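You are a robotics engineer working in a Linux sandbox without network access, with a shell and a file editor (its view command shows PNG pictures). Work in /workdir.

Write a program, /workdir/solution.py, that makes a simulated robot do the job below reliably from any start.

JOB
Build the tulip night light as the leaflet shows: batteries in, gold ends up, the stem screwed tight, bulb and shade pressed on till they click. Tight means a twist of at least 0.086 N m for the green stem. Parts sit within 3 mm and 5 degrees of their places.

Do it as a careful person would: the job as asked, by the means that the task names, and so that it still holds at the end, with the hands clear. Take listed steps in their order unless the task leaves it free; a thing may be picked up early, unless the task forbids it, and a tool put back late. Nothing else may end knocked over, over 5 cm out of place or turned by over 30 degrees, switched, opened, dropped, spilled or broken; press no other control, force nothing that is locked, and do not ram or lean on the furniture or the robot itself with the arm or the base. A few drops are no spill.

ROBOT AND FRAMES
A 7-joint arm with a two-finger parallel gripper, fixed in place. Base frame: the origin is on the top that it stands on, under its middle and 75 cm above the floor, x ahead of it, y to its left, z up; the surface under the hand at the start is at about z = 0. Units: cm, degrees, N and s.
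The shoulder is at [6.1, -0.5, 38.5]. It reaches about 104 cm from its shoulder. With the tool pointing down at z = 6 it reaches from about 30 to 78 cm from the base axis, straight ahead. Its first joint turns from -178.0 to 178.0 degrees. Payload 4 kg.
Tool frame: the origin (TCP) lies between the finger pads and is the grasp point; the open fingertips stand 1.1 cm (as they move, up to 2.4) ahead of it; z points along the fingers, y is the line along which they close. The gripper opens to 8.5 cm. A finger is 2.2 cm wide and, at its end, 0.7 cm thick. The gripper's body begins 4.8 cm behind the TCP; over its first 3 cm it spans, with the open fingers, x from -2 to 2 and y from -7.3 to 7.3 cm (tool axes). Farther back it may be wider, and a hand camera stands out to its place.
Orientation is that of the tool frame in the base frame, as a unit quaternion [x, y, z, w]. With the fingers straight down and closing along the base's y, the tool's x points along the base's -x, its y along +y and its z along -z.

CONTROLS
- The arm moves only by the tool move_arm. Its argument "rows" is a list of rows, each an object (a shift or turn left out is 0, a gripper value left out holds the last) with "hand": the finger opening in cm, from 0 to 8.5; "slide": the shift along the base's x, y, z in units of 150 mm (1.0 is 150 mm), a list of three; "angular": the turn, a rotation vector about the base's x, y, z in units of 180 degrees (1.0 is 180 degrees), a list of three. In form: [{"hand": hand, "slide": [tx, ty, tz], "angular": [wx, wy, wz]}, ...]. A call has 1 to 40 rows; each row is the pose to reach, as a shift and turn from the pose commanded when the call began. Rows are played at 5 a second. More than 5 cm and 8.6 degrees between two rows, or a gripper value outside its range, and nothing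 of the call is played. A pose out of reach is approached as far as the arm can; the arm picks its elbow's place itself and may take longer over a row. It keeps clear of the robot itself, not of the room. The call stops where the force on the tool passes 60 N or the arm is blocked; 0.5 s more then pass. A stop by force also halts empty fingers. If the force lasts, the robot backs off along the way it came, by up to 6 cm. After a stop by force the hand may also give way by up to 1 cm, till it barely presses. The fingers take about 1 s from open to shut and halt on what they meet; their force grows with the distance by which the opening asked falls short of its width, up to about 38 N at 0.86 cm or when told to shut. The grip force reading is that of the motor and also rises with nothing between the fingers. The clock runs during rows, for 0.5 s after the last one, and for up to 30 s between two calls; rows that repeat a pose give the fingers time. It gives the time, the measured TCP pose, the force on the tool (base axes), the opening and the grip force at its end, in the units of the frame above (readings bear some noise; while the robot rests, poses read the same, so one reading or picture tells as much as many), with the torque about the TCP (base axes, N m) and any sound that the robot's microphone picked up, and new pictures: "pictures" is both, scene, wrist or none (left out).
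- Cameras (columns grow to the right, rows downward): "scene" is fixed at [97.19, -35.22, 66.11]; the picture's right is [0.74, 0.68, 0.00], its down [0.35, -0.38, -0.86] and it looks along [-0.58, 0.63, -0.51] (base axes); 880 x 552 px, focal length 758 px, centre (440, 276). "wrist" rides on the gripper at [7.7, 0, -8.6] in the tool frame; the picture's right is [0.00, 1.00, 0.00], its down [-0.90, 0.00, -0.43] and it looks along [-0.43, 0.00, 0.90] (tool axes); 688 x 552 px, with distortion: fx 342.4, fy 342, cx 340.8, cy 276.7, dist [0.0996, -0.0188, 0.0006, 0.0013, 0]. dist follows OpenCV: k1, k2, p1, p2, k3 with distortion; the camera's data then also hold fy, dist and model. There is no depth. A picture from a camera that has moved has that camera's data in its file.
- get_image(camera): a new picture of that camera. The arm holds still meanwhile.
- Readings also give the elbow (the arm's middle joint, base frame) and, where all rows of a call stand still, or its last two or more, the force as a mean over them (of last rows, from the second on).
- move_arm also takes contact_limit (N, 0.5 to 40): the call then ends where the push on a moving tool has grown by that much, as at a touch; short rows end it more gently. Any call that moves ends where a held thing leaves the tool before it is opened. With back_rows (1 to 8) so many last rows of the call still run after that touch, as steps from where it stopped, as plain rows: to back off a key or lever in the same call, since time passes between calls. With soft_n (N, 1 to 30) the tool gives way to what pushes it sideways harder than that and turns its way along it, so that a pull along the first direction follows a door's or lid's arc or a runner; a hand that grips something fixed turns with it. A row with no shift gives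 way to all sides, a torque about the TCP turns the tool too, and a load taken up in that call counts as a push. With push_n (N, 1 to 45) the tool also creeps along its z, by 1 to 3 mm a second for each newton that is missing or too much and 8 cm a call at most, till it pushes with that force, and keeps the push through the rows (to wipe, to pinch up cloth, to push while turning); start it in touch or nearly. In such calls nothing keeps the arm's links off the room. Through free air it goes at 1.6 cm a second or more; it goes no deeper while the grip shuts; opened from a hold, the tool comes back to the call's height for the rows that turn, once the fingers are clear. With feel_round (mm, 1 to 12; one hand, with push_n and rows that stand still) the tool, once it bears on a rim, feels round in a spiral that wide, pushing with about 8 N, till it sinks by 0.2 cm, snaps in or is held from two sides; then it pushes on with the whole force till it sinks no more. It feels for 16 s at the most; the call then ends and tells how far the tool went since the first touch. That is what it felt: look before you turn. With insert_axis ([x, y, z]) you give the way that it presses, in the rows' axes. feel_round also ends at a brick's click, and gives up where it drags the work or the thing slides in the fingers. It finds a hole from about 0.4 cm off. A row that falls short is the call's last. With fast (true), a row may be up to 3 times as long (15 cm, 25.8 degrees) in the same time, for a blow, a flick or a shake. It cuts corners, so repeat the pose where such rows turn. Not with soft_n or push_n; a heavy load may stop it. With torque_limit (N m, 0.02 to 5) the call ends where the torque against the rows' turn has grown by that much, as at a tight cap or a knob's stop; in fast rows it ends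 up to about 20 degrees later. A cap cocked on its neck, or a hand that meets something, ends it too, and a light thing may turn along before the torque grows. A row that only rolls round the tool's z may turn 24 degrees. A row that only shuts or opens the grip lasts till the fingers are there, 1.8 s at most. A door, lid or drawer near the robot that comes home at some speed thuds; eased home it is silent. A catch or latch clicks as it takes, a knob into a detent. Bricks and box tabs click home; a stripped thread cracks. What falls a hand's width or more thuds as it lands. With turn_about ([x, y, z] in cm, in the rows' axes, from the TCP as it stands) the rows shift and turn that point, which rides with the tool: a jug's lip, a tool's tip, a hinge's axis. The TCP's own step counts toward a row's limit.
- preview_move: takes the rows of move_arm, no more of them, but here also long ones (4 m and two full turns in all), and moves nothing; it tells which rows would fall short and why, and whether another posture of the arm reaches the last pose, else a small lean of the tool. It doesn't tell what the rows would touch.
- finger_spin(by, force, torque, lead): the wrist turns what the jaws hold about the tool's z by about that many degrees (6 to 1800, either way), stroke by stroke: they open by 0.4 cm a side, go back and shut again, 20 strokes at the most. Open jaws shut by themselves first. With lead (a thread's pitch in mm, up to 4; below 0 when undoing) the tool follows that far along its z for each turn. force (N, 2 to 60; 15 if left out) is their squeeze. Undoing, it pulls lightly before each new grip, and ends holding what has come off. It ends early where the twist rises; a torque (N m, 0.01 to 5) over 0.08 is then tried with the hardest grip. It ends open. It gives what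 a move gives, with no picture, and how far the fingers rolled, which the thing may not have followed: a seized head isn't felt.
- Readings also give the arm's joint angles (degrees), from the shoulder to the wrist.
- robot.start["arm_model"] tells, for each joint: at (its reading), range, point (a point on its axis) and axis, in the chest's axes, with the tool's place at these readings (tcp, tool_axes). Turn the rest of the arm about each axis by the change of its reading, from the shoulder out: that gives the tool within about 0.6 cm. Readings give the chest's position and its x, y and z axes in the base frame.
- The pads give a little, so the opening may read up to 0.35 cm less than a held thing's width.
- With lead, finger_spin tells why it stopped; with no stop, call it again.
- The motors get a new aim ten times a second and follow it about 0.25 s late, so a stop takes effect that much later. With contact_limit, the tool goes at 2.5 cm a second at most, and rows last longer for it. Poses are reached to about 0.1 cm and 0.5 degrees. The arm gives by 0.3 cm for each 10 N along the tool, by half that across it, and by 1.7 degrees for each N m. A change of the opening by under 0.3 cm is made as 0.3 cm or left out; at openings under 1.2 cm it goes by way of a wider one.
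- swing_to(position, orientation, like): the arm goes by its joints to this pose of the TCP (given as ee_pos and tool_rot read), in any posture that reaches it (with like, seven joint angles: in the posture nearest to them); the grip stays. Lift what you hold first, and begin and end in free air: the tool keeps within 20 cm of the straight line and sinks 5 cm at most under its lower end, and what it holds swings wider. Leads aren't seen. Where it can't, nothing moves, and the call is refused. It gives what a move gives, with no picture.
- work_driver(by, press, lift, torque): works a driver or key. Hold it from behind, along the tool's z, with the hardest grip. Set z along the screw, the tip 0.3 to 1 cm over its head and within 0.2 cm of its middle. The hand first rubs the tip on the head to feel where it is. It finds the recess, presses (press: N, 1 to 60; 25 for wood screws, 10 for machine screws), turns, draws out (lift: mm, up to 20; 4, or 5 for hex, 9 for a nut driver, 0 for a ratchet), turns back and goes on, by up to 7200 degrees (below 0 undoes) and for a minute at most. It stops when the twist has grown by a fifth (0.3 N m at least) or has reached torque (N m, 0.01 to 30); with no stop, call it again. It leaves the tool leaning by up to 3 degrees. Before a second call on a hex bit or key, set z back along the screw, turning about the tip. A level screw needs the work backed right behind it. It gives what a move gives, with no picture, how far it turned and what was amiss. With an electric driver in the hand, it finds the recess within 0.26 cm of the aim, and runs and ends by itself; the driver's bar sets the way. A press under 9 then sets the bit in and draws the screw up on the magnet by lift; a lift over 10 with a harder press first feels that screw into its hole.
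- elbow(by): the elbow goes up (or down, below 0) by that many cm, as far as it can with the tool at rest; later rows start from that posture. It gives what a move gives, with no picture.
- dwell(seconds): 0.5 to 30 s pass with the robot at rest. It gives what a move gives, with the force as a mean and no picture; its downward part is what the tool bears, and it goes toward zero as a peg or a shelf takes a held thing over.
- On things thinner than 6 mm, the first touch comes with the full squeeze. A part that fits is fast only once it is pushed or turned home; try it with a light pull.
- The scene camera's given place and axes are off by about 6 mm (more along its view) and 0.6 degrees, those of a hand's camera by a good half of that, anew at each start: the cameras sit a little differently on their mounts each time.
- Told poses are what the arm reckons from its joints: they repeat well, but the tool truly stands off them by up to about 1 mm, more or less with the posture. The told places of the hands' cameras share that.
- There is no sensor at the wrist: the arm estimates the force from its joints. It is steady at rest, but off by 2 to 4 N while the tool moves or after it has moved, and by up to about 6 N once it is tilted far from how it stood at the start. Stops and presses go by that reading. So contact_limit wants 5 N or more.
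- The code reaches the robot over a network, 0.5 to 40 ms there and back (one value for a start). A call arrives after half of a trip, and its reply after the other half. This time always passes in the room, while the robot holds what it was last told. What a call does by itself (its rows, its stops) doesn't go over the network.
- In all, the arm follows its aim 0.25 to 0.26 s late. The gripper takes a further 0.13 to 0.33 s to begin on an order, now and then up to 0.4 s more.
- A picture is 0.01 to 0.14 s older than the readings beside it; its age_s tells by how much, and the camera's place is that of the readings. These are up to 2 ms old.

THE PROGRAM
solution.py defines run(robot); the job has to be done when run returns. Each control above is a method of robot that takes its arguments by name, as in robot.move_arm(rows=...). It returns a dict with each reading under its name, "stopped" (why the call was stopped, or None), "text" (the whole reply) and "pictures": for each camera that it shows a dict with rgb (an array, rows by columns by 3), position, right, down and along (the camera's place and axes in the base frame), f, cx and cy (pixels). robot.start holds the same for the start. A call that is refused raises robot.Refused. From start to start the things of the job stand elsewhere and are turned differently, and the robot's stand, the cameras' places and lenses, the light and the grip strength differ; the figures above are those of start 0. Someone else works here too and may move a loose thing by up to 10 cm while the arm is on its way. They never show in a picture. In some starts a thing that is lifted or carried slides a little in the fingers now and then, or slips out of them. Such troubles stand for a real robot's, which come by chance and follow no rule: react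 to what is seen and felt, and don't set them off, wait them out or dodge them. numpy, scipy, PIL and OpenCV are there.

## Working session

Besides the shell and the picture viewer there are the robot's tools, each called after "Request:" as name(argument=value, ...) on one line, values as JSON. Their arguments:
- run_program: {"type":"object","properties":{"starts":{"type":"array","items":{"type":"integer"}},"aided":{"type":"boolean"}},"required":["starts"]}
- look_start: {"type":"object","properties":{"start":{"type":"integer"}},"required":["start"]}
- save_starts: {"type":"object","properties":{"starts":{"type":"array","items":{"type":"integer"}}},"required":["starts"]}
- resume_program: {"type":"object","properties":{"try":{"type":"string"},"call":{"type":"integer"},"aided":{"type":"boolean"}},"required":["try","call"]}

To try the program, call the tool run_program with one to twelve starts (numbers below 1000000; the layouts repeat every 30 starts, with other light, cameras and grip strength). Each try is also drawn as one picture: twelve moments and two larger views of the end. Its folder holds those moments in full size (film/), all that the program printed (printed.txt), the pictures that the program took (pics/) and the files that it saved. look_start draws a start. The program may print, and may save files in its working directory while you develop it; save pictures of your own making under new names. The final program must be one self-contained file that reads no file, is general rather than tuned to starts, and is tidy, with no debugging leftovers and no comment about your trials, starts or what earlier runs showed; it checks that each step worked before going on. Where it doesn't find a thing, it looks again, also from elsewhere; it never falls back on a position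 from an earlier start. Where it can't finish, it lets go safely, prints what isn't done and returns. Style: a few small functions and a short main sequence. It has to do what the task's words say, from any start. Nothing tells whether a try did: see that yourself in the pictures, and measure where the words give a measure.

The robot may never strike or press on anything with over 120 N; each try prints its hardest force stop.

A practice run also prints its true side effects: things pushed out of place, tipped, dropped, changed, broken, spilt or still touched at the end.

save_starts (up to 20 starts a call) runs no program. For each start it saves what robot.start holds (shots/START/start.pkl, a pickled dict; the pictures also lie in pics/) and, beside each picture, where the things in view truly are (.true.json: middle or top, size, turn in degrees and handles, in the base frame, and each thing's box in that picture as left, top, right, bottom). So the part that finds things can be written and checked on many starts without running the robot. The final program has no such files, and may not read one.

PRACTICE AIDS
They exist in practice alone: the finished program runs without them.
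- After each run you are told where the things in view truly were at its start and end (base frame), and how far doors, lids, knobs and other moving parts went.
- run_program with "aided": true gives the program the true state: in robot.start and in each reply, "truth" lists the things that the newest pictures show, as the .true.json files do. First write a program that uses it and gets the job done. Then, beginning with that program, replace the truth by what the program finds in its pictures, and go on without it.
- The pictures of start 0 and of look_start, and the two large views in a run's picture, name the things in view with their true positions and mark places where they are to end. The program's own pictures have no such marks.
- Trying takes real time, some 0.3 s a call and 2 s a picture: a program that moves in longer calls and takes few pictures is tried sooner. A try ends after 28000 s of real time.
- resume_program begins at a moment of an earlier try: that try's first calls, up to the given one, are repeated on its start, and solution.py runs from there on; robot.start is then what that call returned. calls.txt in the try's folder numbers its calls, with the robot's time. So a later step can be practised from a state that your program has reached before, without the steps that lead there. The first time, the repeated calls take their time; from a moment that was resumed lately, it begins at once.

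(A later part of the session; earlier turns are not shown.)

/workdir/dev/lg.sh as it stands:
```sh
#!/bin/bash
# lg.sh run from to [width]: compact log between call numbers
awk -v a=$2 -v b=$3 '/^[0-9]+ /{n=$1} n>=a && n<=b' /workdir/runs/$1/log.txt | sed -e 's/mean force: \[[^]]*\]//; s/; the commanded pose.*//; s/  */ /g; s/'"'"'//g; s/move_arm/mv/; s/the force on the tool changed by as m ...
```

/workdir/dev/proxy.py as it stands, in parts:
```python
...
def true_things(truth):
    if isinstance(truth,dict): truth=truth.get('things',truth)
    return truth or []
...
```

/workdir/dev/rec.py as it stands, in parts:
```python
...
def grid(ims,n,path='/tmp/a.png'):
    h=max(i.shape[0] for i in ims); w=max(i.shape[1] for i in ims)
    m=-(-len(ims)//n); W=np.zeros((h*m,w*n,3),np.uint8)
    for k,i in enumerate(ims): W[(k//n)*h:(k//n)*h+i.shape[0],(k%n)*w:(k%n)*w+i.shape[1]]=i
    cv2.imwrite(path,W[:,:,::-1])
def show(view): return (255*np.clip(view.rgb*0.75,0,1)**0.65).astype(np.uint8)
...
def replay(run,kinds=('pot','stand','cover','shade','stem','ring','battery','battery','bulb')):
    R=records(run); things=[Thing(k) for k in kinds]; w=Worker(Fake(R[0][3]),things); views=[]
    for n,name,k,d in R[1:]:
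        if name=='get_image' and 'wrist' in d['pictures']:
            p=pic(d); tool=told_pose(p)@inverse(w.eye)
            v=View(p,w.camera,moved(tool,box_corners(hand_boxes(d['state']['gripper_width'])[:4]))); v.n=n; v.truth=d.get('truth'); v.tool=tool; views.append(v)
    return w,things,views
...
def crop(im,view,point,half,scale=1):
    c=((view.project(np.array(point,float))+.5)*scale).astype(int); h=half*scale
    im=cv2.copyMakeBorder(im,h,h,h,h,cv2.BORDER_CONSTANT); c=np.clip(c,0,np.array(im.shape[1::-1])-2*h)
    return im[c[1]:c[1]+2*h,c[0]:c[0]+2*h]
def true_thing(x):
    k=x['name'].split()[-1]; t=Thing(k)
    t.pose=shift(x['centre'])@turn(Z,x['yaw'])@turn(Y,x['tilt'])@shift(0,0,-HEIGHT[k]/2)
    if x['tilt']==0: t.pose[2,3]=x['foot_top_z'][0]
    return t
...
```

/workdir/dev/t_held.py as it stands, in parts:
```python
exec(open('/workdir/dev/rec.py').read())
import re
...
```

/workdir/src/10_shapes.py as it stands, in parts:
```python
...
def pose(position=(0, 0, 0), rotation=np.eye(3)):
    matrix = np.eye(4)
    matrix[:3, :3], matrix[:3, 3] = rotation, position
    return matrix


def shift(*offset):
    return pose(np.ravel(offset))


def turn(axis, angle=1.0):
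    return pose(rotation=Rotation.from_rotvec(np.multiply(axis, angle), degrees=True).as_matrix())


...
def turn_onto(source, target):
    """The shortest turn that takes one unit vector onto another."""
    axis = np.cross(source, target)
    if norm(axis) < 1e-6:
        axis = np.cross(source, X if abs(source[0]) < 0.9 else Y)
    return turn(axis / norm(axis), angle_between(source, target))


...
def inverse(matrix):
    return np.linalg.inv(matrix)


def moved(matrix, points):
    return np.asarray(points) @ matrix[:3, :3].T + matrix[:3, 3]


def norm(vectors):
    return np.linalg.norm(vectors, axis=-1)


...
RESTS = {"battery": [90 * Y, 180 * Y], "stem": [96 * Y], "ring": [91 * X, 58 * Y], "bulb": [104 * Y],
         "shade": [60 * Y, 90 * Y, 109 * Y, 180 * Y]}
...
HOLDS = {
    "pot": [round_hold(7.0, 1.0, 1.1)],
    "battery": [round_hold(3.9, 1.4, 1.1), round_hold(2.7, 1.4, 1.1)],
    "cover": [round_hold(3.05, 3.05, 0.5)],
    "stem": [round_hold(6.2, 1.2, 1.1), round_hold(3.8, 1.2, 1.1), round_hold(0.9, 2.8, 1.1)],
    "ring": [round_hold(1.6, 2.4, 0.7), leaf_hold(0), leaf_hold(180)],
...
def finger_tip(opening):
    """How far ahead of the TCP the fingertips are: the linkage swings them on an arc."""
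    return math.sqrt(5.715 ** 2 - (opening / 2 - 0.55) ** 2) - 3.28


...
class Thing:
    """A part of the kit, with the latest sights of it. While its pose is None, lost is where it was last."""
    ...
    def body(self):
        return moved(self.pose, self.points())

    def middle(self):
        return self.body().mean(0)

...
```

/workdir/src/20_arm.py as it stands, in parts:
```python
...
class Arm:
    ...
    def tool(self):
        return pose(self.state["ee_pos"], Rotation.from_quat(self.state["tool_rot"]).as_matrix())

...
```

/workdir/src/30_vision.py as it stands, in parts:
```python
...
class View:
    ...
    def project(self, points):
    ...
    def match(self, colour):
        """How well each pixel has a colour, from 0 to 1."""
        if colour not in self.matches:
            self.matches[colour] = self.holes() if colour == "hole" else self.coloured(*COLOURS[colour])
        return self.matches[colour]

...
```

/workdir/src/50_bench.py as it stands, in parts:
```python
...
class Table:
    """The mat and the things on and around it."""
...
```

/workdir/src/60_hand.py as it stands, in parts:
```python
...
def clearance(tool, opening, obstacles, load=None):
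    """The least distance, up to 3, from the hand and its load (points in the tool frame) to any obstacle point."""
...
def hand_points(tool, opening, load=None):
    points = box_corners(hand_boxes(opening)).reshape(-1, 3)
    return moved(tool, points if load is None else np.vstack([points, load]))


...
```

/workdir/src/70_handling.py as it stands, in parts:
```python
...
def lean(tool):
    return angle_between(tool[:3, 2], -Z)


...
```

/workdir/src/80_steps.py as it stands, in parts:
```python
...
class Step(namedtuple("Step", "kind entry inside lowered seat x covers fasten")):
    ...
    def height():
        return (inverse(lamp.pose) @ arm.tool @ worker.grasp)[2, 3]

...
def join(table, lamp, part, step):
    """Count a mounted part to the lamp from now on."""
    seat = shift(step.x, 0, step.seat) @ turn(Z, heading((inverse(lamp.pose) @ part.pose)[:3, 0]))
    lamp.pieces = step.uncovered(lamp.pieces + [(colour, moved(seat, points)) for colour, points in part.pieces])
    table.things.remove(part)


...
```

```bash
cd /workdir && dev/lg.sh 015_start3 0 13 | grep ">>" | cut -c1-150; echo; dev/lg.sh 015_start26 100 200 | grep -v "picture\|search\|recover" | head -48
```

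```text
 >> search (pot [29.95 40.43 5.62] tilt 1.0 ERR [ 0.05 -0.17 0.12] true tilt 0 dyaw -0, lead 0.86, ov 0.97, 2, ) 
 >> search (stand [30.99 25.25 1.64] tilt 7.3 ERR [-0.01 -0.25 0.14] true tilt 0, lead 0.43, ov 0.83, 2, ) 
 >> search (battery [41.38 35.52 3.3 ] tilt 0.1 ERR [-0.02 -0.18 0.2 ] true tilt 0, lead 0.31, ov 0.57, 2, ) 
 >> search (battery NONE [[41.4, 32.5, 3.1], [41.4, 35.7, 3.1]], lead 0.00, , 2, ) 
 >> search (cover [36.63 15.92 2.26] tilt 1.2 ERR [ 0.03 -0.18 -0.04] true tilt 0, lead 0.71, ov 0.89, 2, ) 
 >> search (stem [51.72 28.51 5.9 ] tilt 1.0 ERR [-0.18 -0.09 0.3 ] true tilt 0, lead 0.67, ov 0.96, 2, ) 
 >> search (ring [69.19 29.94 3.55] tilt 1.7 ERR [-0.01 -0.26 -0.25] true tilt 0 dyaw -0, lead 0.51, ov 0.96, 2, ) 
 >> search (bulb [56.64 19.29 2.45] tilt 2.2 ERR [-0.16 -0.11 0.35] true tilt 0, lead 0.60, ov 0.91, 2, ) 
 >> search (shade [46.74 0.49 2.37] tilt 109.8 ERR [-0.16 -0.01 0.07] true tilt 109, lead 0.13, ov 0.86, 2, ) 
 >> search (pot [29.93 40.44 5.58] tilt 1.2 ERR [ 0.03 -0.16 0.08] true tilt 0 dyaw -0, lead 0.57, ov 0.85, 3, ) 
 >> inspect (pot [29.87 40.45 5.45] tilt 0.0 ERR [-0.03 -0.15 -0.05] true tilt 0 dyaw 0, ov 0.80) 
 >> survey (pot [29.97 40.61 5.45] tilt 0.0 ERR [ 0.07 0.01 -0.05] true tilt 0 dyaw -0, mount [ 0.24 -0.12 -0.03] [ 0.06 -0.14 -0. ]) 
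 >> steady 

100 mv {rows: 4} t184 [ 86.38 -34.17 6.74] F [-0.2, -1.1, -0.2] w2.81 q [-20, 81, 1, 32, 15, 34, -25] 
 >> check_grasp (stem [ 90.35 -36.95 5.8 ] tilt 85.8 ERR [ 0.05 -0.05 0.2 ] true tilt 86, ov 0.89, grasp [-0.85 0. 0.99] axis [0.86 0. 0.5 ]) 
 !! set_down TROUBLE there is no room to set the stem down
102 mv {rows: 3} t186 [ 86.39 -34.2 9.81] F [-0.7, 1.3, -2.3] w2.81 q [-20, 78, 0, 34, 14, 36, -24] 
 >> check_grasp (stem [ 90.38 -36.96 8.85] tilt 85.8 ERR [0.08 0.04 0.25] true tilt 86, ov 0.89, grasp [-0.85 0. 0.99] axis [0.86 0. 0.5 ]) 
 !! set_down TROUBLE there is no room to set the stem down
104 mv {rows: 4} t188 [ 86.38 -34.21 13.86] F [-0.5, 0.1, -2.9] w2.81 q [-20, 75, 0, 34, 14, 39, -23] 
 >> check_grasp (stem [ 90.35 -36.97 12.9 ] tilt 85.8 ERR [0.05 0.03 0.2 ] true tilt 86, ov 0.88, grasp [-0.85 0. 0.99] axis [0.86 0. 0.5 ]) 
 !! set_down TROUBLE there is no room to set the stem down
106 mv {rows: 3} t190 [ 86.44 -34.2 16.83] F [-0.5, -1.8, -2.0] w2.81 q [-20, 73, 0, 33, 14, 41, -22] 
 >> check_grasp (stem [ 90.41 -36.96 15.88] tilt 85.8 ERR [0.01 0.04 0.18] true tilt 86, ov 0.87, grasp [-0.85 0. 0.99] axis [0.86 0. 0.5 ]) 
 !! set_down TROUBLE there is no room to set the stem down
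108 mv {rows: 4} t192 [ 86.4 -34.17 20.76] F [-0.8, 0.9, -0.8] w2.81 q [-20, 70, -1, 31, 13, 46, -21] 
 >> check_grasp (stem [ 90.39 -36.93 19.84] tilt 85.8 ERR [-0.01 -0.03 0.24] true tilt 86, ov 0.86, grasp [-0.85 0.01 0.98] axis [0.86 0. 0.5 ]) 
 !! set_down TROUBLE there is no room to set the stem down
110 mv {rows: 3} t194 [ 86.41 -34.17 23.8 ] F [0.3, 0.3, -2.0] w2.81 q [-20, 69, -1, 29, 13, 49, -20] 
 >> check_grasp (stem [ 90.41 -36.93 22.83] tilt 85.8 ERR [ 0.01 -0.03 0.23] true tilt 86, ov 0.88, grasp [-0.86 0.01 1. ] axis [0.86 0. 0.5 ]) 
 !! set_down TROUBLE there is no room to set the stem down
112 mv {rows: 4} t196 [ 86.4 -34.21 27.73] F [-1.0, -1.7, -1.0] w2.81 q [-20, 68, -2, 24, 12, 55, -19] 
 >> check_grasp (stem [ 90.4 -36.96 26.79] tilt 85.8 ERR [-0. 0.04 0.19] true tilt 86, ov 0.86, grasp [-0.85 0.01 0.99] axis [0.86 0. 0.5 ]) 
 !! set_down TROUBLE there is no room to set the stem down
114 mv {rows: 3} t198 [ 86.4 -34.24 30.77] F [-0.9, -0.8, -2.1] w2.81 q [-20, 68, -2, 18, 12, 61, -17] 
 >> check_grasp (stem [ 90.39 -36.99 29.82] tilt 85.8 ERR [-0.01 0.01 0.22] true tilt 86, ov 0.86, grasp [-0.86 0.01 0.99] axis [0.86 0. 0.5 ]) 
 !! set_down TROUBLE there is no room to set the stem down
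116 mv {rows: 4} t201 [ 86.25 -34.12 34.75] F [-1.2, -0.2, -1.7] w2.81 q [-20, 72, -1, 2, 10, 73, -15] 
 >> check_grasp (stem [ 90.22 -36.87 33.83] tilt 85.8 ERR [0.02 0.03 0.23] true tilt 86, ov 0.87, grasp [-0.86 0.01 0.99] axis [0.86 0. 0.5 ]) 
 !! set_down TROUBLE there is no room to set the stem down
118 mv {rows: 3} t202 [ 86.25 -34.13 34.76] F [-1.0, -0.1, -1.8] w2.81 q [-20, 72, -1, 2, 10, 73, -15] out of reach, approached as far as the arm can: row 1 (row 1: joint 4 at its end (1 is at the sho
 >> check_grasp (stem [ 90.22 -36.88 33.84] tilt 85.8 ERR [0.02 0.02 0.24] true tilt 86, ov 0.87, grasp [-0.86 0.01 0.99] axis [0.86 0. 0.5 ]) 
 !! set_down TROUBLE there is no room to set the stem down
120 mv {rows: 4} t204 [ 86.08 -34.12 36.05] F [0.7, -0.7, -2.1] w2.81 q [-20, 71, 1, 2, 8, 73, -15] out of reach, approached as far as the arm can: row 2 (row 2: joint 4 at its end (1 is at the should
121 mv {rows: 3} t206 [ 85.88 -34. 37.5 ] F [1.0, -0.4, -3.7] w2.81 q [-20, 70, 4, 2, 4, 74, -15] out of reach, approached as far as the arm can: row 2 (row 2: joint 4 at its end (1 is at the shoulder
 >> check_grasp (stem [ 89.88 -36.75 36.64] tilt 84.9 ERR [-0.02 0.05 0.24] true tilt 85, ov 0.88, grasp [-0.86 0.01 1. ] axis [0.86 0. 0.5 ]) 
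123 mv {rows: 2} t207 [ 85.15 -33.72 37.53] F [-1.2, 0.2, -2.4] w2.81 q [-20, 63, 4, 17, 5, 66, -15] 
124 swing_to {} t213 [ 46.77 -27.01 15. ] F [0.4, 0.0, -2.7] w2.81 q [-21, 39, 1, 129, -43, -26, 12] 
125 mv {rows: 4} t215 [ 46.79 -26.98 6.27] F [0.5, 0.3, -1.2] w2.81 q [-26, 55, -4, 128, -34, -39, 2] 
 >> check_grasp (stem [ 49.6 -30.96 5.31] tilt 85.0 ERR [-0. 0.04 0.11] true tilt 85, ov 0.96, grasp [-0.92 0.01 1.08] axis [0.86 0. 0.5 ]) 
127 mv {rows: 4} t216 [ 46.75 -26.96 3.96] F [-0.3, -0.4, -0.3] w2.81 q [-26, 59, -5, 127, -32, -42, 0] 
128 mv {rows: 6, cl: 6} t218 [ 46.8 -27.02 3.4 ] F [0.2, -0.5, 2.8] w2.81 q [-26, 60, -5, 126, -32, -43, 0] 
129 mv {rows: 2} t219 [ 46.81 -27.02 3.31] F [-0.4, -0.1, 1.4] w4.45 q [-26, 60, -5, 126, -32, -43, 0] 
130 mv {rows: 4} t221 [ 44.82 -24.2 8.27] F [0.0, 0.6, -1.6] w4.45 q [-23, 52, -6, 134, -36, -42, 1] 
 >> set_down 
131 mv {rows: 5} t222 [ 44.83 -24.16 18.01] F [-1.2, 1.5, -2.1] w4.45 q [-16, 33, 4, 134, -49, -24, 15] 
132 swing_to {} t227 [ 50.58 -33.54 17.97] F [0.6, 1.3, 0.3] w4.45 q [-37, 46, 1, 80, -1, 54, -27] 
133 mv {rows: 2} t229 [ 50.58 -33.55 17.96] F [0.6, 1.1, 0.3] w8.46 q [-37, 46, 1, 80, -1, 54, -27] 
134 mv {rows: 2} t230 [ 50.59 -33.44 17.27] F [0.5, 0.5, 2.8] w8.46 q [-36, 47, 1, 80, -1, 53, -27] 
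 >> inspect (stem [ 49.72 -31.29 1.83] tilt 96.6 ERR [ 0.12 -0.09 0.23] true tilt 96, ov 0.99) 
 >> choose_grip (stem, RESTAGE, lean 7, w, 2.8, 5.199999999999999, [ 47.44 -28.09 3.56]) 
```

```bash
cd /workdir && for r in 29 17 8; do echo == $r; dev/lg.sh 015_start$r 100 400 | grep "inspect\|choose_grip\|!!\|leant" | tail -24 | cut -c1-150; done; echo == 9;  dev/lg.sh 015_start9 0 60 | grep "inspect\|choose_grip\|!!\|steady\|leant" | cut -c1-150
```

```text
== 29
 >> inspect (cover [32.4 12.16 2.09] tilt 5.8 ERR [ 0. 0.06 -0.01] true tilt 5, ov 0.90) 
 >> choose_grip (cover, mounts, lean 6, w, 3.05, 5.449999999999999, [32.17 12.38 5.27]) 
 >> inspect (stem [ 83.79 -24.11 1.04] tilt 96.2 ERR [-0.01 -0.01 0.04] true tilt 96, ov 0.97) 
 >> choose_grip (stem, RESTAGE, lean 24, w, 1.2, 3.5999999999999996, [ 82.59 -22.86 2.82]) 
 >> inspect (stem [ 59.97 -14.2 1.72] tilt 96.3 ERR [-0.03 -0.1 0.12] true tilt 96, ov 0.99) 
 >> choose_grip (stem, RESTAGE, lean 6, w, 2.8, 5.199999999999999, [ 58.35 -10.62 3.44]) 
 >> inspect (stem [ 57.83 -14.02 1.75] tilt 96.3 ERR [ 0.03 -0.12 0.15] true tilt 96, ov 0.99) 
 >> choose_grip (stem, RESTAGE, lean 6, w, 2.8, 5.199999999999999, [ 56.21 -10.43 3.47]) 
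 >> inspect (stem [ 57.78 -14.14 1.76] tilt 96.2 ERR [-0.02 -0.14 0.16] true tilt 96, ov 0.99) 
 >> choose_grip (stem, RESTAGE, lean 6, w, 2.8, 5.199999999999999, [ 56.16 -10.55 3.47]) 
 >> inspect (stem [ 57.82 -14.06 1.72] tilt 96.3 ERR [ 0.02 -0.06 0.12] true tilt 96, ov 0.99) 
 >> choose_grip (stem, RESTAGE, lean 6, w, 2.8, 5.199999999999999, [ 56.19 -10.47 3.43]) 
 >> inspect (stem [ 57.8 -14.11 1.77] tilt 96.1 ERR [ 0. -0.11 0.17] true tilt 96, ov 0.99) 
 >> choose_grip (stem, RESTAGE, lean 6, w, 2.8, 5.199999999999999, [ 56.17 -10.52 3.47]) 
 >> inspect (stem [ 57.83 -14.05 1.77] tilt 96.3 ERR [ 0.03 -0.15 0.17] true tilt 96, ov 0.99) 
 >> choose_grip (stem, RESTAGE, lean 6, w, 2.8, 5.199999999999999, [ 56.22 -10.45 3.48]) 
 >> inspect (stem [ 57.76 -14.06 1.71] tilt 96.0 ERR [-0.04 -0.06 0.11] true tilt 96, ov 0.99) 
 >> choose_grip (stem, RESTAGE, lean 9, w, 1.2, 3.5999999999999996, [ 57.16 -12.79 3.35]) 
 >> inspect (stem [ 58.89 -13.09 1.71] tilt 96.5 ERR [-0.01 -0.09 0.11] true tilt 96, ov 0.99) 
 >> choose_grip (stem, RESTAGE, lean 7, w, 2.8, 5.199999999999999, [57.33 -9.49 3.44]) 
 >> inspect (stem [ 58.77 -12.98 1.69] tilt 95.8 ERR [-0.03 -0.08 0.09] true tilt 96, ov 0.99) 
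 >> choose_grip (stem, RESTAGE, lean 6, w, 1.2, 3.5999999999999996, [ 58.32 -12.02 3.3 ]) 
 !! mount TROUBLE the stem could not be mounted
== 17
 !! insert TROUBLE the bulb sits askew in the fingers
 >> inspect (bulb [55.01 -3.64 2.1 ] tilt 0.0 ERR [-0.09 -0.04 -0. ] true tilt 0, ov 0.84) 
 >> choose_grip (bulb, mounts, lean 0, w, 1.8, 4.2, [55.01 -3.64 3.77]) 
 >> inspect (shade [ 52.41 -48.12 2.57] tilt 179.1 ERR [-0.09 -0.02 -0.13] true tilt 180, ov 0.92) 
 >> choose_grip (shade, RESTAGE, lean 29, w, 4.9, 7.300000000000001, [ 52.69 -47.62 4.38]) 
 >> inspect (shade [ 56.5 -32.27 2.43] tilt 92.4 ERR [-0.2 0.13 -0.37] true tilt 90, ov 0.82) 
 >> choose_grip (shade, RESTAGE, lean 3, w, 4.9, 7.300000000000001, [ 55.83 -32.09 3.67]) 
 >> inspect (shade [ 51.79 -28.07 2.43] tilt 103.9 ERR [-0.21 0.03 -0.47] true tilt 109, ov 0.98) 
 >> choose_grip (shade, RESTAGE, lean 2, w, 4.9, 7.300000000000001, [ 51.09 -27.8 3.81]) 
 >> inspect (shade [ 51.19 -27.7 2.42] tilt 105.0 ERR [-0.11 0.1 -0.48] true tilt 109, ov 0.98) 
 >> choose_grip (shade, RESTAGE, lean 3, w, 4.9, 7.300000000000001, [ 50.48 -27.53 3.82]) 
 >> inspect (shade [ 51. -27.84 2.45] tilt 104.4 ERR [-0.2 0.06 -0.45] true tilt 109, ov 0.88) 
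 >> choose_grip (shade, RESTAGE, lean 1, w, 4.9, 7.300000000000001, [ 50.3 -27.6 3.85]) 
 >> inspect (shade [ 51.17 -27.66 2.45] tilt 104.8 ERR [-0.23 0.04 -0.45] true tilt 109, ov 0.98) 
 >> choose_grip (shade, RESTAGE, lean 4, w, 4.9, 7.300000000000001, [ 50.46 -27.51 3.85]) 
 >> inspect (shade [ 50.97 -27.77 2.48] tilt 104.3 ERR [-0.23 0.03 -0.42] true tilt 109, ov 0.88) 
 >> choose_grip (shade, RESTAGE, lean 5, w, 4.9, 7.300000000000001, [ 50.29 -27.45 3.87]) 
 >> inspect (shade [ 51.24 -27.47 2.59] tilt 106.4 ERR [-0.16 0.03 -0.31] true tilt 109, ov 0.98) 
 >> choose_grip (shade, RESTAGE, lean 2, w, 4.9, 7.300000000000001, [ 50.6 -27.21 4.01]) 
 >> inspect (shade [ 51.02 -27.73 2.42] tilt 104.6 ERR [-0.18 0.07 -0.48] true tilt 109, ov 0.91) 
 >> choose_grip (shade, RESTAGE, lean 1, w, 4.9, 7.300000000000001, [ 50.33 -27.49 3.82]) 
 >> inspect (shade [ 51.12 -27.73 2.46] tilt 104.7 ERR [-0.18 0.07 -0.44] true tilt 109, ov 0.98) 
 >> choose_grip (shade, RESTAGE, lean 3, w, 4.9, 7.300000000000001, [ 50.4 -27.57 3.86]) 
 !! mount TROUBLE the shade could not be mounted
== 8
 >> choose_grip (shade, RESTAGE, lean 49, w, 4.9, 8.5, [ 85.85 -46.22 3.36]) 
 >> inspect (shade [ 86.58 -46.39 2.51] tilt 101.2 ERR [-0.02 0.31 0.21] true tilt 109, ov 0.99) 
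 >> choose_grip (shade, RESTAGE, lean 44, w, 4.9, 8.5, [ 85.58 -46.57 3.53]) 
 >> inspect (shade [ 86.3 -46.85 2.5 ] tilt 98.8 ERR [-0. 0.25 0.2 ] true tilt 109, ov 0.99) 
 >> choose_grip (shade, RESTAGE, lean 54, w, 4.9, 8.5, [ 85.43 -46.72 3.33]) 
221 mv {rows: 6, cl: 8} t512 [ 85.97 -46.78 4.98] F [-0.3, 0.3, -0.3] w8.52 q [-19, 104, -1, 2, 63, 42, -72] the forearm leant on something, up to 24 
222 mv {rows: 3} t514 [ 85.41 -46.77 5.94] F [0.9, 0.9, -0.6] w8.52 q [-19, 98, 1, 12, 64, 40, -76] the forearm leant on something, up to 22 N
 >> inspect (shade [ 86.23 -47.04 2.3 ] tilt 108.3 ERR [-0.07 0.06 0. ] true tilt 109, ov 0.71) 
 >> choose_grip (shade, RESTAGE, lean 50, w, 4.9, 8.5, [ 85.19 -47.05 3.31]) 
 >> inspect (shade [ 86.09 -47.18 2.33] tilt 102.2 ERR [-0.01 0.12 0.03] true tilt 109, ov 0.86) 
 >> choose_grip (shade, RESTAGE, lean 45, w, 4.9, 8.5, [ 85.08 -47.37 3.35]) 
 >> inspect (shade [ 85.78 -47.5 2.41] tilt 95.1 ERR [-0.02 0.2 0.11] true tilt 109, ov 0.77) 
 >> choose_grip (shade, RESTAGE, lean 50, w, 4.9, 8.5, [ 84.94 -47.42 3.25]) 
259 mv {rows: 6, cl: 8} t586 [ 85.4 -47.25 4.52] F [-2.8, 0.3, -1.0] w8.52 q [-20, 103, 14, 2, 43, 42, -64] the forearm leant on something, up to 19 N
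260 mv {rows: 3} t587 [ 84.89 -47.38 6.08] F [1.4, -0.2, 0.7] w8.52 q [-17, 97, 32, 13, 26, 38, -65] the forearm leant on something, up to 19 N
 >> inspect (shade [ 85.74 -47.65 2.27] tilt 106.9 ERR [ 0.34 0.55 -0.03] true tilt 109, ov 0.54) 
 >> choose_grip (shade, RESTAGE, lean 47, w, 4.9, 8.5, [ 84.64 -47.88 3.31]) 
 >> inspect (shade [ 85.13 -48.29 2.68] tilt 98.1 ERR [-0.07 0.51 0.38] true tilt 109, ov 0.95) 
 >> choose_grip (shade, RESTAGE, lean 41, w, 4.9, 8.5, [ 84.17 -48.48 4.1 ]) 
 >> inspect (shade [ 85.11 -48.76 2.31] tilt 107.9 ERR [0.11 0.14 0.01] true tilt 109, ov 0.67) 
 >> choose_grip (shade, RESTAGE, lean 48, w, 4.9, 8.5, [ 83.96 -48.87 3.35]) 
 >> inspect (shade [ 84.82 -48.95 2.33] tilt 98.3 ERR [0.02 0.45 0.03] true tilt 109, ov 0.62) 
 >> choose_grip (shade, RESTAGE, lean 41, w, 4.9, 8.5, [ 83.83 -49.12 3.35]) 
 !! mount TROUBLE the shade could not be mounted
== 9
 >> inspect (pot [28.84 -7.26 5.45] tilt 0.0 ERR [-0.16 0.14 -0.05] true tilt 0 dyaw -0, ov 0.80) 
 >> inspect (pot [28.9 -7.3 5.45] tilt 0.0 ERR [-0.1 0.1 -0.05] true tilt 0 dyaw -0, ov 0.84) 
 >> choose_grip (pot, RESTAGE, lean 15, w, 1.0, 3.4, [29.24 -7.25 8.89]) 
 >> inspect (pot [29.84 -3.05 5.45] tilt 0.0 ERR [-0.06 0.05 0.05] true tilt 0 dyaw -0, ov 0.78) 
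 >> inspect (pot [29.84 -3.05 5.45] tilt 0.0 ERR [-0.06 0.05 0.05] true tilt 0 dyaw -0, ov 0.79) 
 >> choose_grip (pot, RESTAGE, lean 15, w, 1.0, 3.4, [30.18 -3. 8.89]) 
 >> inspect (pot [29.84 -3.06 5.45] tilt 0.0 ERR [-0.06 0.04 0.05] true tilt 0 dyaw -0, ov 0.78) 
 >> inspect (pot [29.83 -3.06 5.45] tilt 0.0 ERR [-0.07 0.04 0.05] true tilt 0 dyaw -0, ov 0.81) 
 >> choose_grip (pot, RESTAGE, lean 15, w, 1.0, 3.4, [30.17 -3.01 8.89]) 
```

```bash
cd /workdir && dev/lg.sh 015_start8 188 214 | grep -v "picture\|recover" | cut -c1-190; python3 - <<'EOF'
exec(open('/workdir/dev/rec.py').read())
w,things,V=replay('015_start8')
ims=[]
for v in V:
    if 190<=v.n<=232 and len(ims)<6:
        s=[x for x in true_things(v.truth) if 'shade' in x['name']]
        if s: ims.append(cv2.resize(crop(show(v),v,s[0]['centre'],110),None,fx=1.5,fy=1.5)); print(v.n,s[0])
grid(ims,3)
EOF
```

```text
188 mv {rows: 2} t445 [ 59.9 -21.72 27.05] F [0.1, -0.5, -2.1] w8.52 q [-22, 43, 0, 67, 0, 70, 15] 
189 mv {rows: 5} t446 [ 64.35 -21.16 36.06] F [1.3, 0.0, -2.3] w8.52 q [-21, 47, -3, 44, 2, 89, 27] 
 >> seat_gap (0.29, bulb [ 60.22 -21.75 19.92] tilt 2.0 ERR [ 0.12 -0.05 0.22] true tilt 0, pot [ 60.09 -21.77 5.45] tilt 0.0 ERR [-0.01 -0.07 -0.05] true tilt 0 dyaw 1, ov 0.83, off [-0.15 
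 >> mount 
191 swing_to {} t451 [ 81.22 -41.43 15.57] F [1.4, -1.0, 0.1] w8.52 q [-29, 67, 0, 53, 2, 20, 27] 
 >> search (shade [ 86.89 -46.21 2.32] tilt 105.3 ERR [-0.01 0.09 0.02] true tilt 109, lead 0.30, ov 0.80, 3, ) 
 >> inspect (shade [ 86.88 -46.21 2.35] tilt 106.9 ERR [-0.02 0.09 0.05] true tilt 109, ov 1.00) 
 >> choose_grip (shade, RESTAGE, lean 49, w, 4.9, 8.5, [ 85.85 -46.22 3.36]) 
193 swing_to {} t459 [ 82.47 -43.14 15.03] F [-0.2, -0.4, -2.2] w8.52 q [-25, 70, 0, 55, 59, 15, -89] 
194 mv {rows: 4} t460 [ 82.48 -43.17 7.22] F [-1.5, 0.7, -1.6] w8.52 q [-22, 78, 9, 52, 61, 9, -100] 
 >> update (True, shade [ 86.83 -46.24 2.26] tilt 107.3 ERR [-0.07 0.06 -0.04] true tilt 109, ov 0.76) 
196 mv {rows: 6, cl: 8} t463 [ 85.79 -46.22 3.28] F [1.1, 0.2, -1.1] w8.52 q [-28, 90, -8, 29, 57, 20, -78] 
197 mv {rows: 2} t465 [ 85.82 -46.25 3.34] F [1.4, 0.9, 1.5] w5.64 q [-28, 90, -8, 29, 57, 20, -78] 
198 mv {rows: 2} t467 [ 85.8 -46.23 3.26] F [0.6, -1.6, -1.9] w8.52 q [-28, 90, -8, 29, 57, 20, -77] 
199 mv {rows: 4} t468 [ 82.53 -43.18 7.21] F [-0.2, 1.4, -0.9] w8.52 q [-21, 78, 10, 52, 63, 9, -101] 
200 mv {rows: 3} t469 [ 82.49 -43.19 10.21] F [-0.6, 0.8, -2.4] w8.52 q [-22, 74, 6, 54, 62, 11, -97] 
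201 mv {rows: 4} t471 [ 79.51 -44.37 15.72] F [-0.9, -1.0, -2.6] w8.52 q [-42, 70, -30, 52, 52, 26, -59] 
 >> search (shade [ 86.8 -46.28 2.3 ] tilt 88.1 ERR [0.2 0.42 0. ] true tilt 109, lead 0.05, ov 0.80, 3, ) 
203 swing_to {} t477 [ 81.22 -41.43 15.66] F [0.6, -1.1, -1.2] w8.52 q [-29, 67, -2, 53, 6, 20, 24] 
 >> search (shade [ 86.59 -46.38 2.5 ] tilt 99.4 ERR [-0.01 0.32 0.2 ] true tilt 109, lead 0.35, ov 0.79, 3, ) 
 >> inspect (shade [ 86.58 -46.39 2.51] tilt 101.2 ERR [-0.02 0.31 0.21] true tilt 109, ov 0.99) 
 >> choose_grip (shade, RESTAGE, lean 44, w, 4.9, 8.5, [ 85.58 -46.57 3.53]) 
205 swing_to {} t482 [ 82.18 -44.14 14.98] F [0.4, 0.0, -1.3] w8.52 q [-28, 70, 0, 50, 15, 17, -42] 
206 mv {rows: 4} t484 [ 82.19 -44.11 7.86] F [-0.5, -0.2, -1.0] w8.52 q [-28, 77, 3, 48, 14, 12, -44] 
 >> update (True, shade [ 86.53 -46.64 2.29] tilt 108.6 ERR [-0.07 0.06 -0.01] true tilt 109, ov 0.72) 
208 mv {rows: 6, cl: 8} t487 [ 85.52 -46.67 3.32] F [-0.6, 1.6, -0.7] w8.52 q [-23, 91, 14, 23, 14, 24, -51] 
209 mv {rows: 2} t489 [ 85.57 -46.65 3.45] F [-0.4, 0.3, -0.6] w5.76 q [-23, 91, 14, 23, 14, 24, -51] 
210 mv {rows: 2} t490 [ 85.56 -46.66 3.35] F [-0.9, 0.5, -0.5] w8.52 q [-23, 91, 14, 23, 14, 24, -51] 
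211 mv {rows: 4} t492 [ 82.45 -43.56 7.44] F [-0.4, -0.2, 0.4] w8.52 q [-18, 79, 19, 48, 14, 12, -56] 
212 mv {rows: 3} t493 [ 82.52 -43.53 10.49] F [1.1, 0.3, -1.9] w8.52 q [-18, 75, 18, 50, 14, 14, -55] 
213 mv {rows: 4} t494 [ 79.21 -44.7 15.8 ] F [1.0, -1.9, -1.1] w8.52 q [-35, 67, -8, 53, 13, 20, -36] 
 >> search (shade [ 86.49 -46.71 2.32] tilt 82.4 ERR [0.19 0.39 0.02] true tilt 109, lead 0.06, ov 0.77, 3, ) 
190 {'name': 'purple tulip shade', 'centre': [86.9, -46.3, 2.3], 'size': [4.7, 4.5, 5.3], 'yaw': 162.0, 'tilt': 109, 'foot_top_z': [-1.6, 6.1]}
192 {'name': 'purple tulip shade', 'centre': [86.9, -46.3, 2.3], 'size': [4.7, 4.5, 5.3], 'yaw': 162.0, 'tilt': 109, 'foot_top_z': [-1.6, 6.1]}
195 {'name': 'purple tulip shade', 'centre': [86.9, -46.3, 2.3], 'size': [4.7, 4.5, 5.3], 'yaw': 162.0, 'tilt': 109, 'foot_top_z': [-1.6, 6.1]}
202 {'name': 'purple tulip shade', 'centre': [86.6, -46.7, 2.3], 'size': [4.7, 4.5, 5.3], 'yaw': 163.0, 'tilt': 109, 'foot_top_z': [-1.6, 6.1]}
204 {'name': 'purple tulip shade', 'centre': [86.6, -46.7, 2.3], 'size': [4.7, 4.5, 5.3], 'yaw': 163.0, 'tilt': 109, 'foot_top_z': [-1.6, 6.1]}
207 {'name': 'purple tulip shade', 'centre': [86.6, -46.7, 2.3], 'size': [4.7, 4.5, 5.3], 'yaw': 163.0, 'tilt': 109, 'foot_top_z': [-1.6, 6.1]}
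```

View /tmp/a.png

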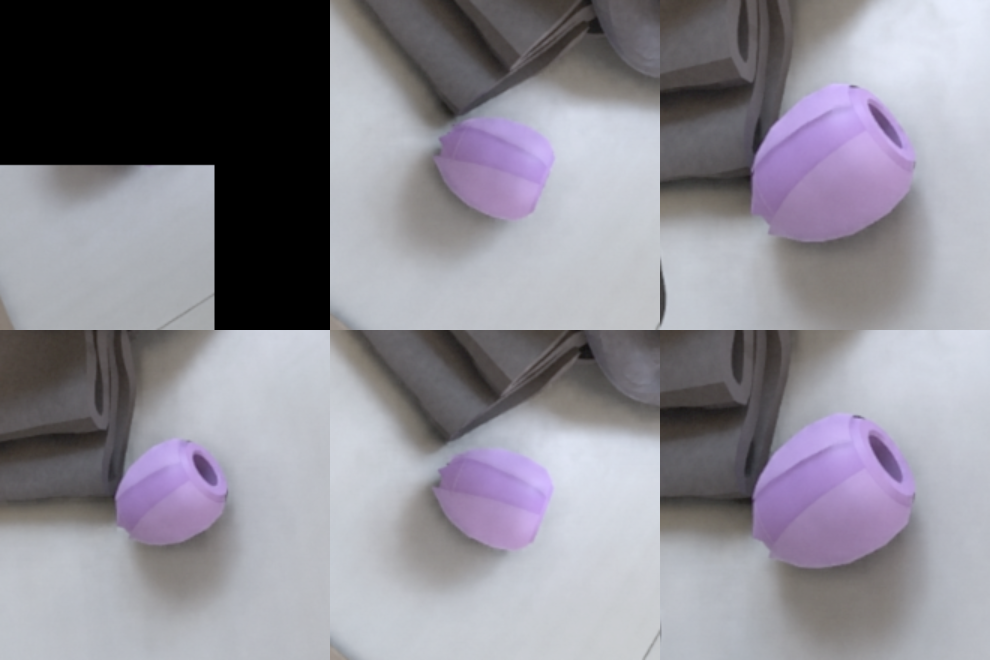

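```bash
cd /workdir && cat > dev/t_geo.py <<'EOF'
exec(open('/workdir/dev/rec.py').read())
T=Table(shift(50,0,0),[])
for kind in RESTS:
  for rest in RESTS[kind]:
    t=Thing(kind); t.pose=turn(rest); t.pose=shift(50,0,0.6-t.body()[:,2].min())@t.pose; body=t.body(); out=[]
    for rank,hold in enumerate(HOLDS[kind]):
        site=t.pose@hold.site
        for spin,pitch in itertools.product(range(0,360,hold.step),range(-175,181,5)):
            sq=site@turn(Z,spin)@turn(Y,pitch)@shift(0,0,hold.depth-finger_tip(hold.width))
            if lean(sq)>75 or abs(sq[2,1])>.15: continue
            r=max(0,.15-T.height(hand_points(sq,hold.width))); tool=shift(0,0,r)@sq
            ac,_,al=moved(inverse(tool),site[:3,3]); bite=min(finger_tip(hold.width)-al,1.1-abs(ac))
            if bite<0.1: continue
            if clearance(tool,hold.width+.4,body)<.05: continue
            ch=turn_onto(t.pose[:3,2],Z); R=pose(rotation=(ch@t.pose)[:3,:3]); hand=R@inverse(t.pose)@tool
            low=hand_points(hand,hold.width)[:,2].min()
            if lean(hand)<80: out.append((rank,round(lean(tool)),'camUP' if tool[2,0]>0 else 'camDN',round(bite,2),round(lean(hand)),round(low,1)))
    print(kind,rest); print('   ',*[' '.join(map(str,o))+' |' for o in sorted(set(out)) if o[5]>-1.2][:40])
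EOF
python3 dev/t_geo.py | cut -c1-1100
```

```text
battery [ 0. 90.  0.]
    0 15 camDN 0.33 75 0.8 | 0 20 camDN 0.29 70 1.7 | 0 25 camDN 0.27 65 2.4 | 0 25 camUP 0.27 65 -0.9 | 0 30 camDN 0.27 60 2.4 | 0 30 camUP 0.27 60 0.3 | 0 35 camDN 0.3 55 2.4 | 0 35 camUP 0.3 55 1.4 | 0 40 camDN 0.33 50 2.4 | 0 40 camUP 0.33 50 2.4 | 0 45 camDN 0.39 45 2.3 | 0 45 camUP 0.39 45 2.3 | 0 50 camDN 0.33 40 2.4 | 0 50 camUP 0.33 40 2.4 | 0 55 camUP 0.3 35 2.4 | 0 60 camUP 0.27 30 2.4 | 0 65 camUP 0.27 25 2.4 | 1 15 camDN 0.33 75 -0.4 | 1 20 camDN 0.29 70 0.5 | 1 25 camDN 0.27 65 1.2 | 1 30 camDN 0.27 60 1.2 | 1 30 camUP 0.27 60 -0.9 | 1 35 camDN 0.3 55 1.2 | 1 35 camUP 0.3 55 0.2 | 1 40 camDN 0.33 50 1.2 | 1 40 camUP 0.33 50 1.2 | 1 45 camDN 0.39 45 1.1 | 1 45 camUP 0.39 45 1.1 | 1 50 camDN 0.33 40 1.2 | 1 50 camUP 0.33 40 1.2 | 1 55 camUP 0.3 35 1.2 | 1 60 camUP 0.27 30 1.2 | 1 65 camUP 0.27 25 1.2 |
battery [  0. 180.   0.]
   
stem [ 0. 96.  0.]
    0 21 camDN 0.5 75 3.0 | 0 21 camUP 0.5 75 -0.8 | 0 26 camDN 0.48 70 3.9 | 0 26 camUP 0.48 70 0.3 | 0 31 camDN 0.48 65 4.7 | 0 31 camUP 0.48 65 1.4 | 0 36 camDN 0.49 60 4.6 | 0 36 camUP 0.49 60 2.5 | 0 41 camDN 0.52 55 4.6 | 0 41 camUP 0.52 55 3.6 | 0 46 camDN 0.54 50 4.6 | 0 46 camUP 0.54 50 4.6 | 0 51 camDN 0.51 45 4.6 | 0 51 camUP 0.51 45 4.6 | 0 56 camUP 0.48 40 4.6 | 0 61 camUP 0.48 35 4.6 | 0 66 camUP 0.49 30 4.6 | 1 21 camDN 0.74 75 0.6 | 1 26 camDN 0.71 70 1.6 | 1 31 camDN 0.69 65 2.3 | 1 31 camUP 0.69 65 -1.0 | 1 36 camDN 0.69 60 2.2 | 1 36 camUP 0.69 60 0.1 | 1 41 camDN 0.71 55 2.2 | 1 41 camUP 0.71 55 1.3 | 1 46 camDN 0.72 50 2.2 | 1 46 camUP 0.72 50 2.2 | 1 51 camDN 0.7 45 2.2 | 1 51 camUP 0.7 45 2.2 | 1 56 camUP 0.69 40 2.2 | 1 61 camUP 0.7 35 2.2 | 1 66 camUP 0.72 30 2.3 | 2 31 camDN 0.95 65 -0.6 | 2 36 camDN 0.94 60 -0.6 |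 2 41 camDN 0.94 55 -0.7 | 2 46 camDN 0.94 50 -0.7 | 2 46 camUP 0.94 50 -0.7 | 2 51 camDN 0.91 45 -0.7 | 2 51 camUP 0.94 45 -0.7 | 2 56 camUP 0.94 40 -0.7 |
ring [91.  0.  0.]
    1 21 camDN 0.82 75 -0.9 | 1 26 camDN 0.78 72 -0.4 | 1 26 camUP 0.78 72 -1.0 | 1 31 camDN 0.76 68 -0.0 | 1 31 camUP 0.76 68 -0.2 | 1 36 camDN 0.76 65 0.4 | 1 36 camUP 0.76 65 0.4 | 1 41 camDN 0.77 61 0.7 | 1 41 camUP 0.77 61 0.7 | 1 46 camDN 0.79 58 0.9 | 1 46 camUP 0.79 58 0.9 | 1 51 camDN 0.77 55 1.1 | 1 51 camUP 0.77 55 1.1 | 1 56 camUP 0.76 53 1.3 | 1 61 camUP 0.77 50 1.5 | 1 66 camUP 0.79 48 1.7 | 2 21 camDN 0.82 75 -0.9 | 2 26 camDN 0.78 72 -0.4 | 2 26 camUP 0.78 72 -1.0 | 2 31 camDN 0.76 68 -0.0 | 2 31 camUP 0.76 68 -0.2 | 2 36 camDN 0.76 65 0.4 | 2 36 camUP 0.76 65 0.4 | 2 41 camDN 0.77 61 0.7 | 2 41 camUP 0.77 61 0.7 | 2 46 camDN 0.79 58 0.9 | 2 46 camUP 0.79 58 0.9 | 2 51 camDN 0.77 55 1.1 | 2 51 camUP 0.77 55 1.1 | 2 56 camUP 0.76 53 1.3 | 2 61 camUP 0.77 50 1.5 | 2 66 camUP 0.79 48 1.7 |
ring [ 0. 58.  0.]
    0 7 camUP 0.7 65 0.3 | 0 12 camUP 0.7 70 -0.5 | 0 28 camDN 0.7 30 0.4 | 0 28 camUP 0.7 30 0.4 | 0 33 camDN 0.7 25 0.5 | 0 33 camUP 0.7 25 0.5 | 0 38 camDN 0.7 20 0.6 | 0 38 camUP 0.7 20 0.6 | 0 43 camDN 0.7 15 0.6 | 0 43 camUP 0.7 15 0.6 | 0 48 camDN 0.7 10 0.7 | 0 48 camUP 0.7 10 0.7 | 0 53 camDN 0.7 5 0.8 | 0 53 camUP 0.7 5 0.8 | 0 58 camUP 0.7 0 0.9 | 0 63 camUP 0.7 5 0.8 | 0 68 camUP 0.7 10 0.7 | 0 73 camUP 0.3 15 1.1 |
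bulb [  0. 104.   0.]
   
shade [ 0. 60.  0.]
    0 0 camUP 0.9 60 0.5 | 0 5 camDN 0.9 55 0.5 | 0 5 camUP 0.9 55 -0.6 | 0 5 camUP 0.9 65 0.5 | 0 10 camDN 0.9 50 0.5 | 0 10 camUP 0.9 50 0.5 | 0 10 camUP 0.9 70 -0.3 | 0 15 camDN 0.9 45 0.5 | 0 15 camUP 0.9 45 0.5 | 0 20 camDN 0.9 40 0.5 | 0 20 camUP 0.9 40 0.5 | 0 25 camDN 0.9 35 0.5 | 0 25 camUP 0.9 35 0.5 | 0 30 camDN 0.9 30 0.6 | 0 30 camUP 0.9 30 0.6 | 0 35 camDN 0.9 25 0.6 | 0 35 camUP 0.9 25 0.6 | 0 40 camDN 0.9 20 0.7 | 0 40 camUP 0.9 20 0.7 | 0 45 camDN 0.9 15 0.7 | 0 45 camUP 0.9 15 0.7 | 0 50 camDN 0.9 10 0.8 | 0 50 camUP 0.9 10 0.8 | 0 55 camDN 0.8 5 1.0 | 0 55 camUP 0.9 5 0.9 | 0 60 camUP 0.9 0 1.0 | 0 65 camUP 0.9 5 0.9 | 0 70 camUP 0.9 10 0.8 | 0 75 camUP 0.33 15 1.1 |
shade [ 0. 90.  0.]
    0 20 camDN 0.9 70 -0.3 | 0 25 camDN 0.9 65 0.5 | 0 30 camDN 0.9 60 0.5 | 0 35 camDN 0.9 55 0.5 | 0 35 camUP 0.9 55 -0.6 | 0 40 camDN 0.9 50 0.5 | 0 40 camUP 0.9 50 0.5 | 0 45 camDN 0.9 45 0.5 | 0 45 camUP 0.9 45 0.5 | 0 50 camDN 0.9 40 0.5 | 0 50 camUP 0.9 40 0.5 | 0 55 camDN 0.76 35 0.5 | 0 55 camUP 0.9 35 0.5 | 0 60 camUP 0.9 30 0.6 | 0 65 camUP 0.9 25 0.6 | 0 70 camUP 0.9 20 0.7 | 0 75 camUP 0.27 15 0.7 |
shade [  0. 109.   0.]
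    0 39 camDN 0.9 70 -0.3 | 0 44 camDN 0.9 65 0.5 | 0 49 camDN 0.9 60 0.5 | 0 54 camDN 0.9 55 0.5 | 0 54 camUP 0.9 55 -0.6 | 0 59 camDN 0.28 50 0.2 | 0 59 camUP 0.9 50 0.5 | 0 64 camUP 0.9 45 0.5 | 0 69 camUP 0.9 40 0.5 | 0 74 camUP 0.65 35 0.4 |
shade [  0. 180.   0.]
   
```

```bash
cd /workdir && python3 - <<'EOF'
exec(open('/workdir/dev/rec.py').read())
ims=[]
for run,idx in (('015_start3',(0,1,6,7)),('015_start2',(0,1,6,7))):
  w,things,V=replay(run)
  B=[true_thing(x) for x in true_things(V[0].truth) if x['name']=='blue battery']
  for i in idx:
    v=V[i]; b=min(B,key=lambda b:norm(v.project(b.middle())-v.centre)); c=b.middle()
    h=int(4.5*342/norm(c-v.pose[:3,3]))
    a=cv2.resize(crop(show(v),v,c,h),(240,240),interpolation=cv2.INTER_CUBIC)
    m=(np.dstack([v.match('gold'),v.match('gold')*.7,v.match('blue')])*255).astype(np.uint8)
    ims+=[a,cv2.resize(crop(m,v,c,h),(240,240),interpolation=cv2.INTER_NEAREST)]
grid(ims,4)
EOF
```

```text
(no output)
```

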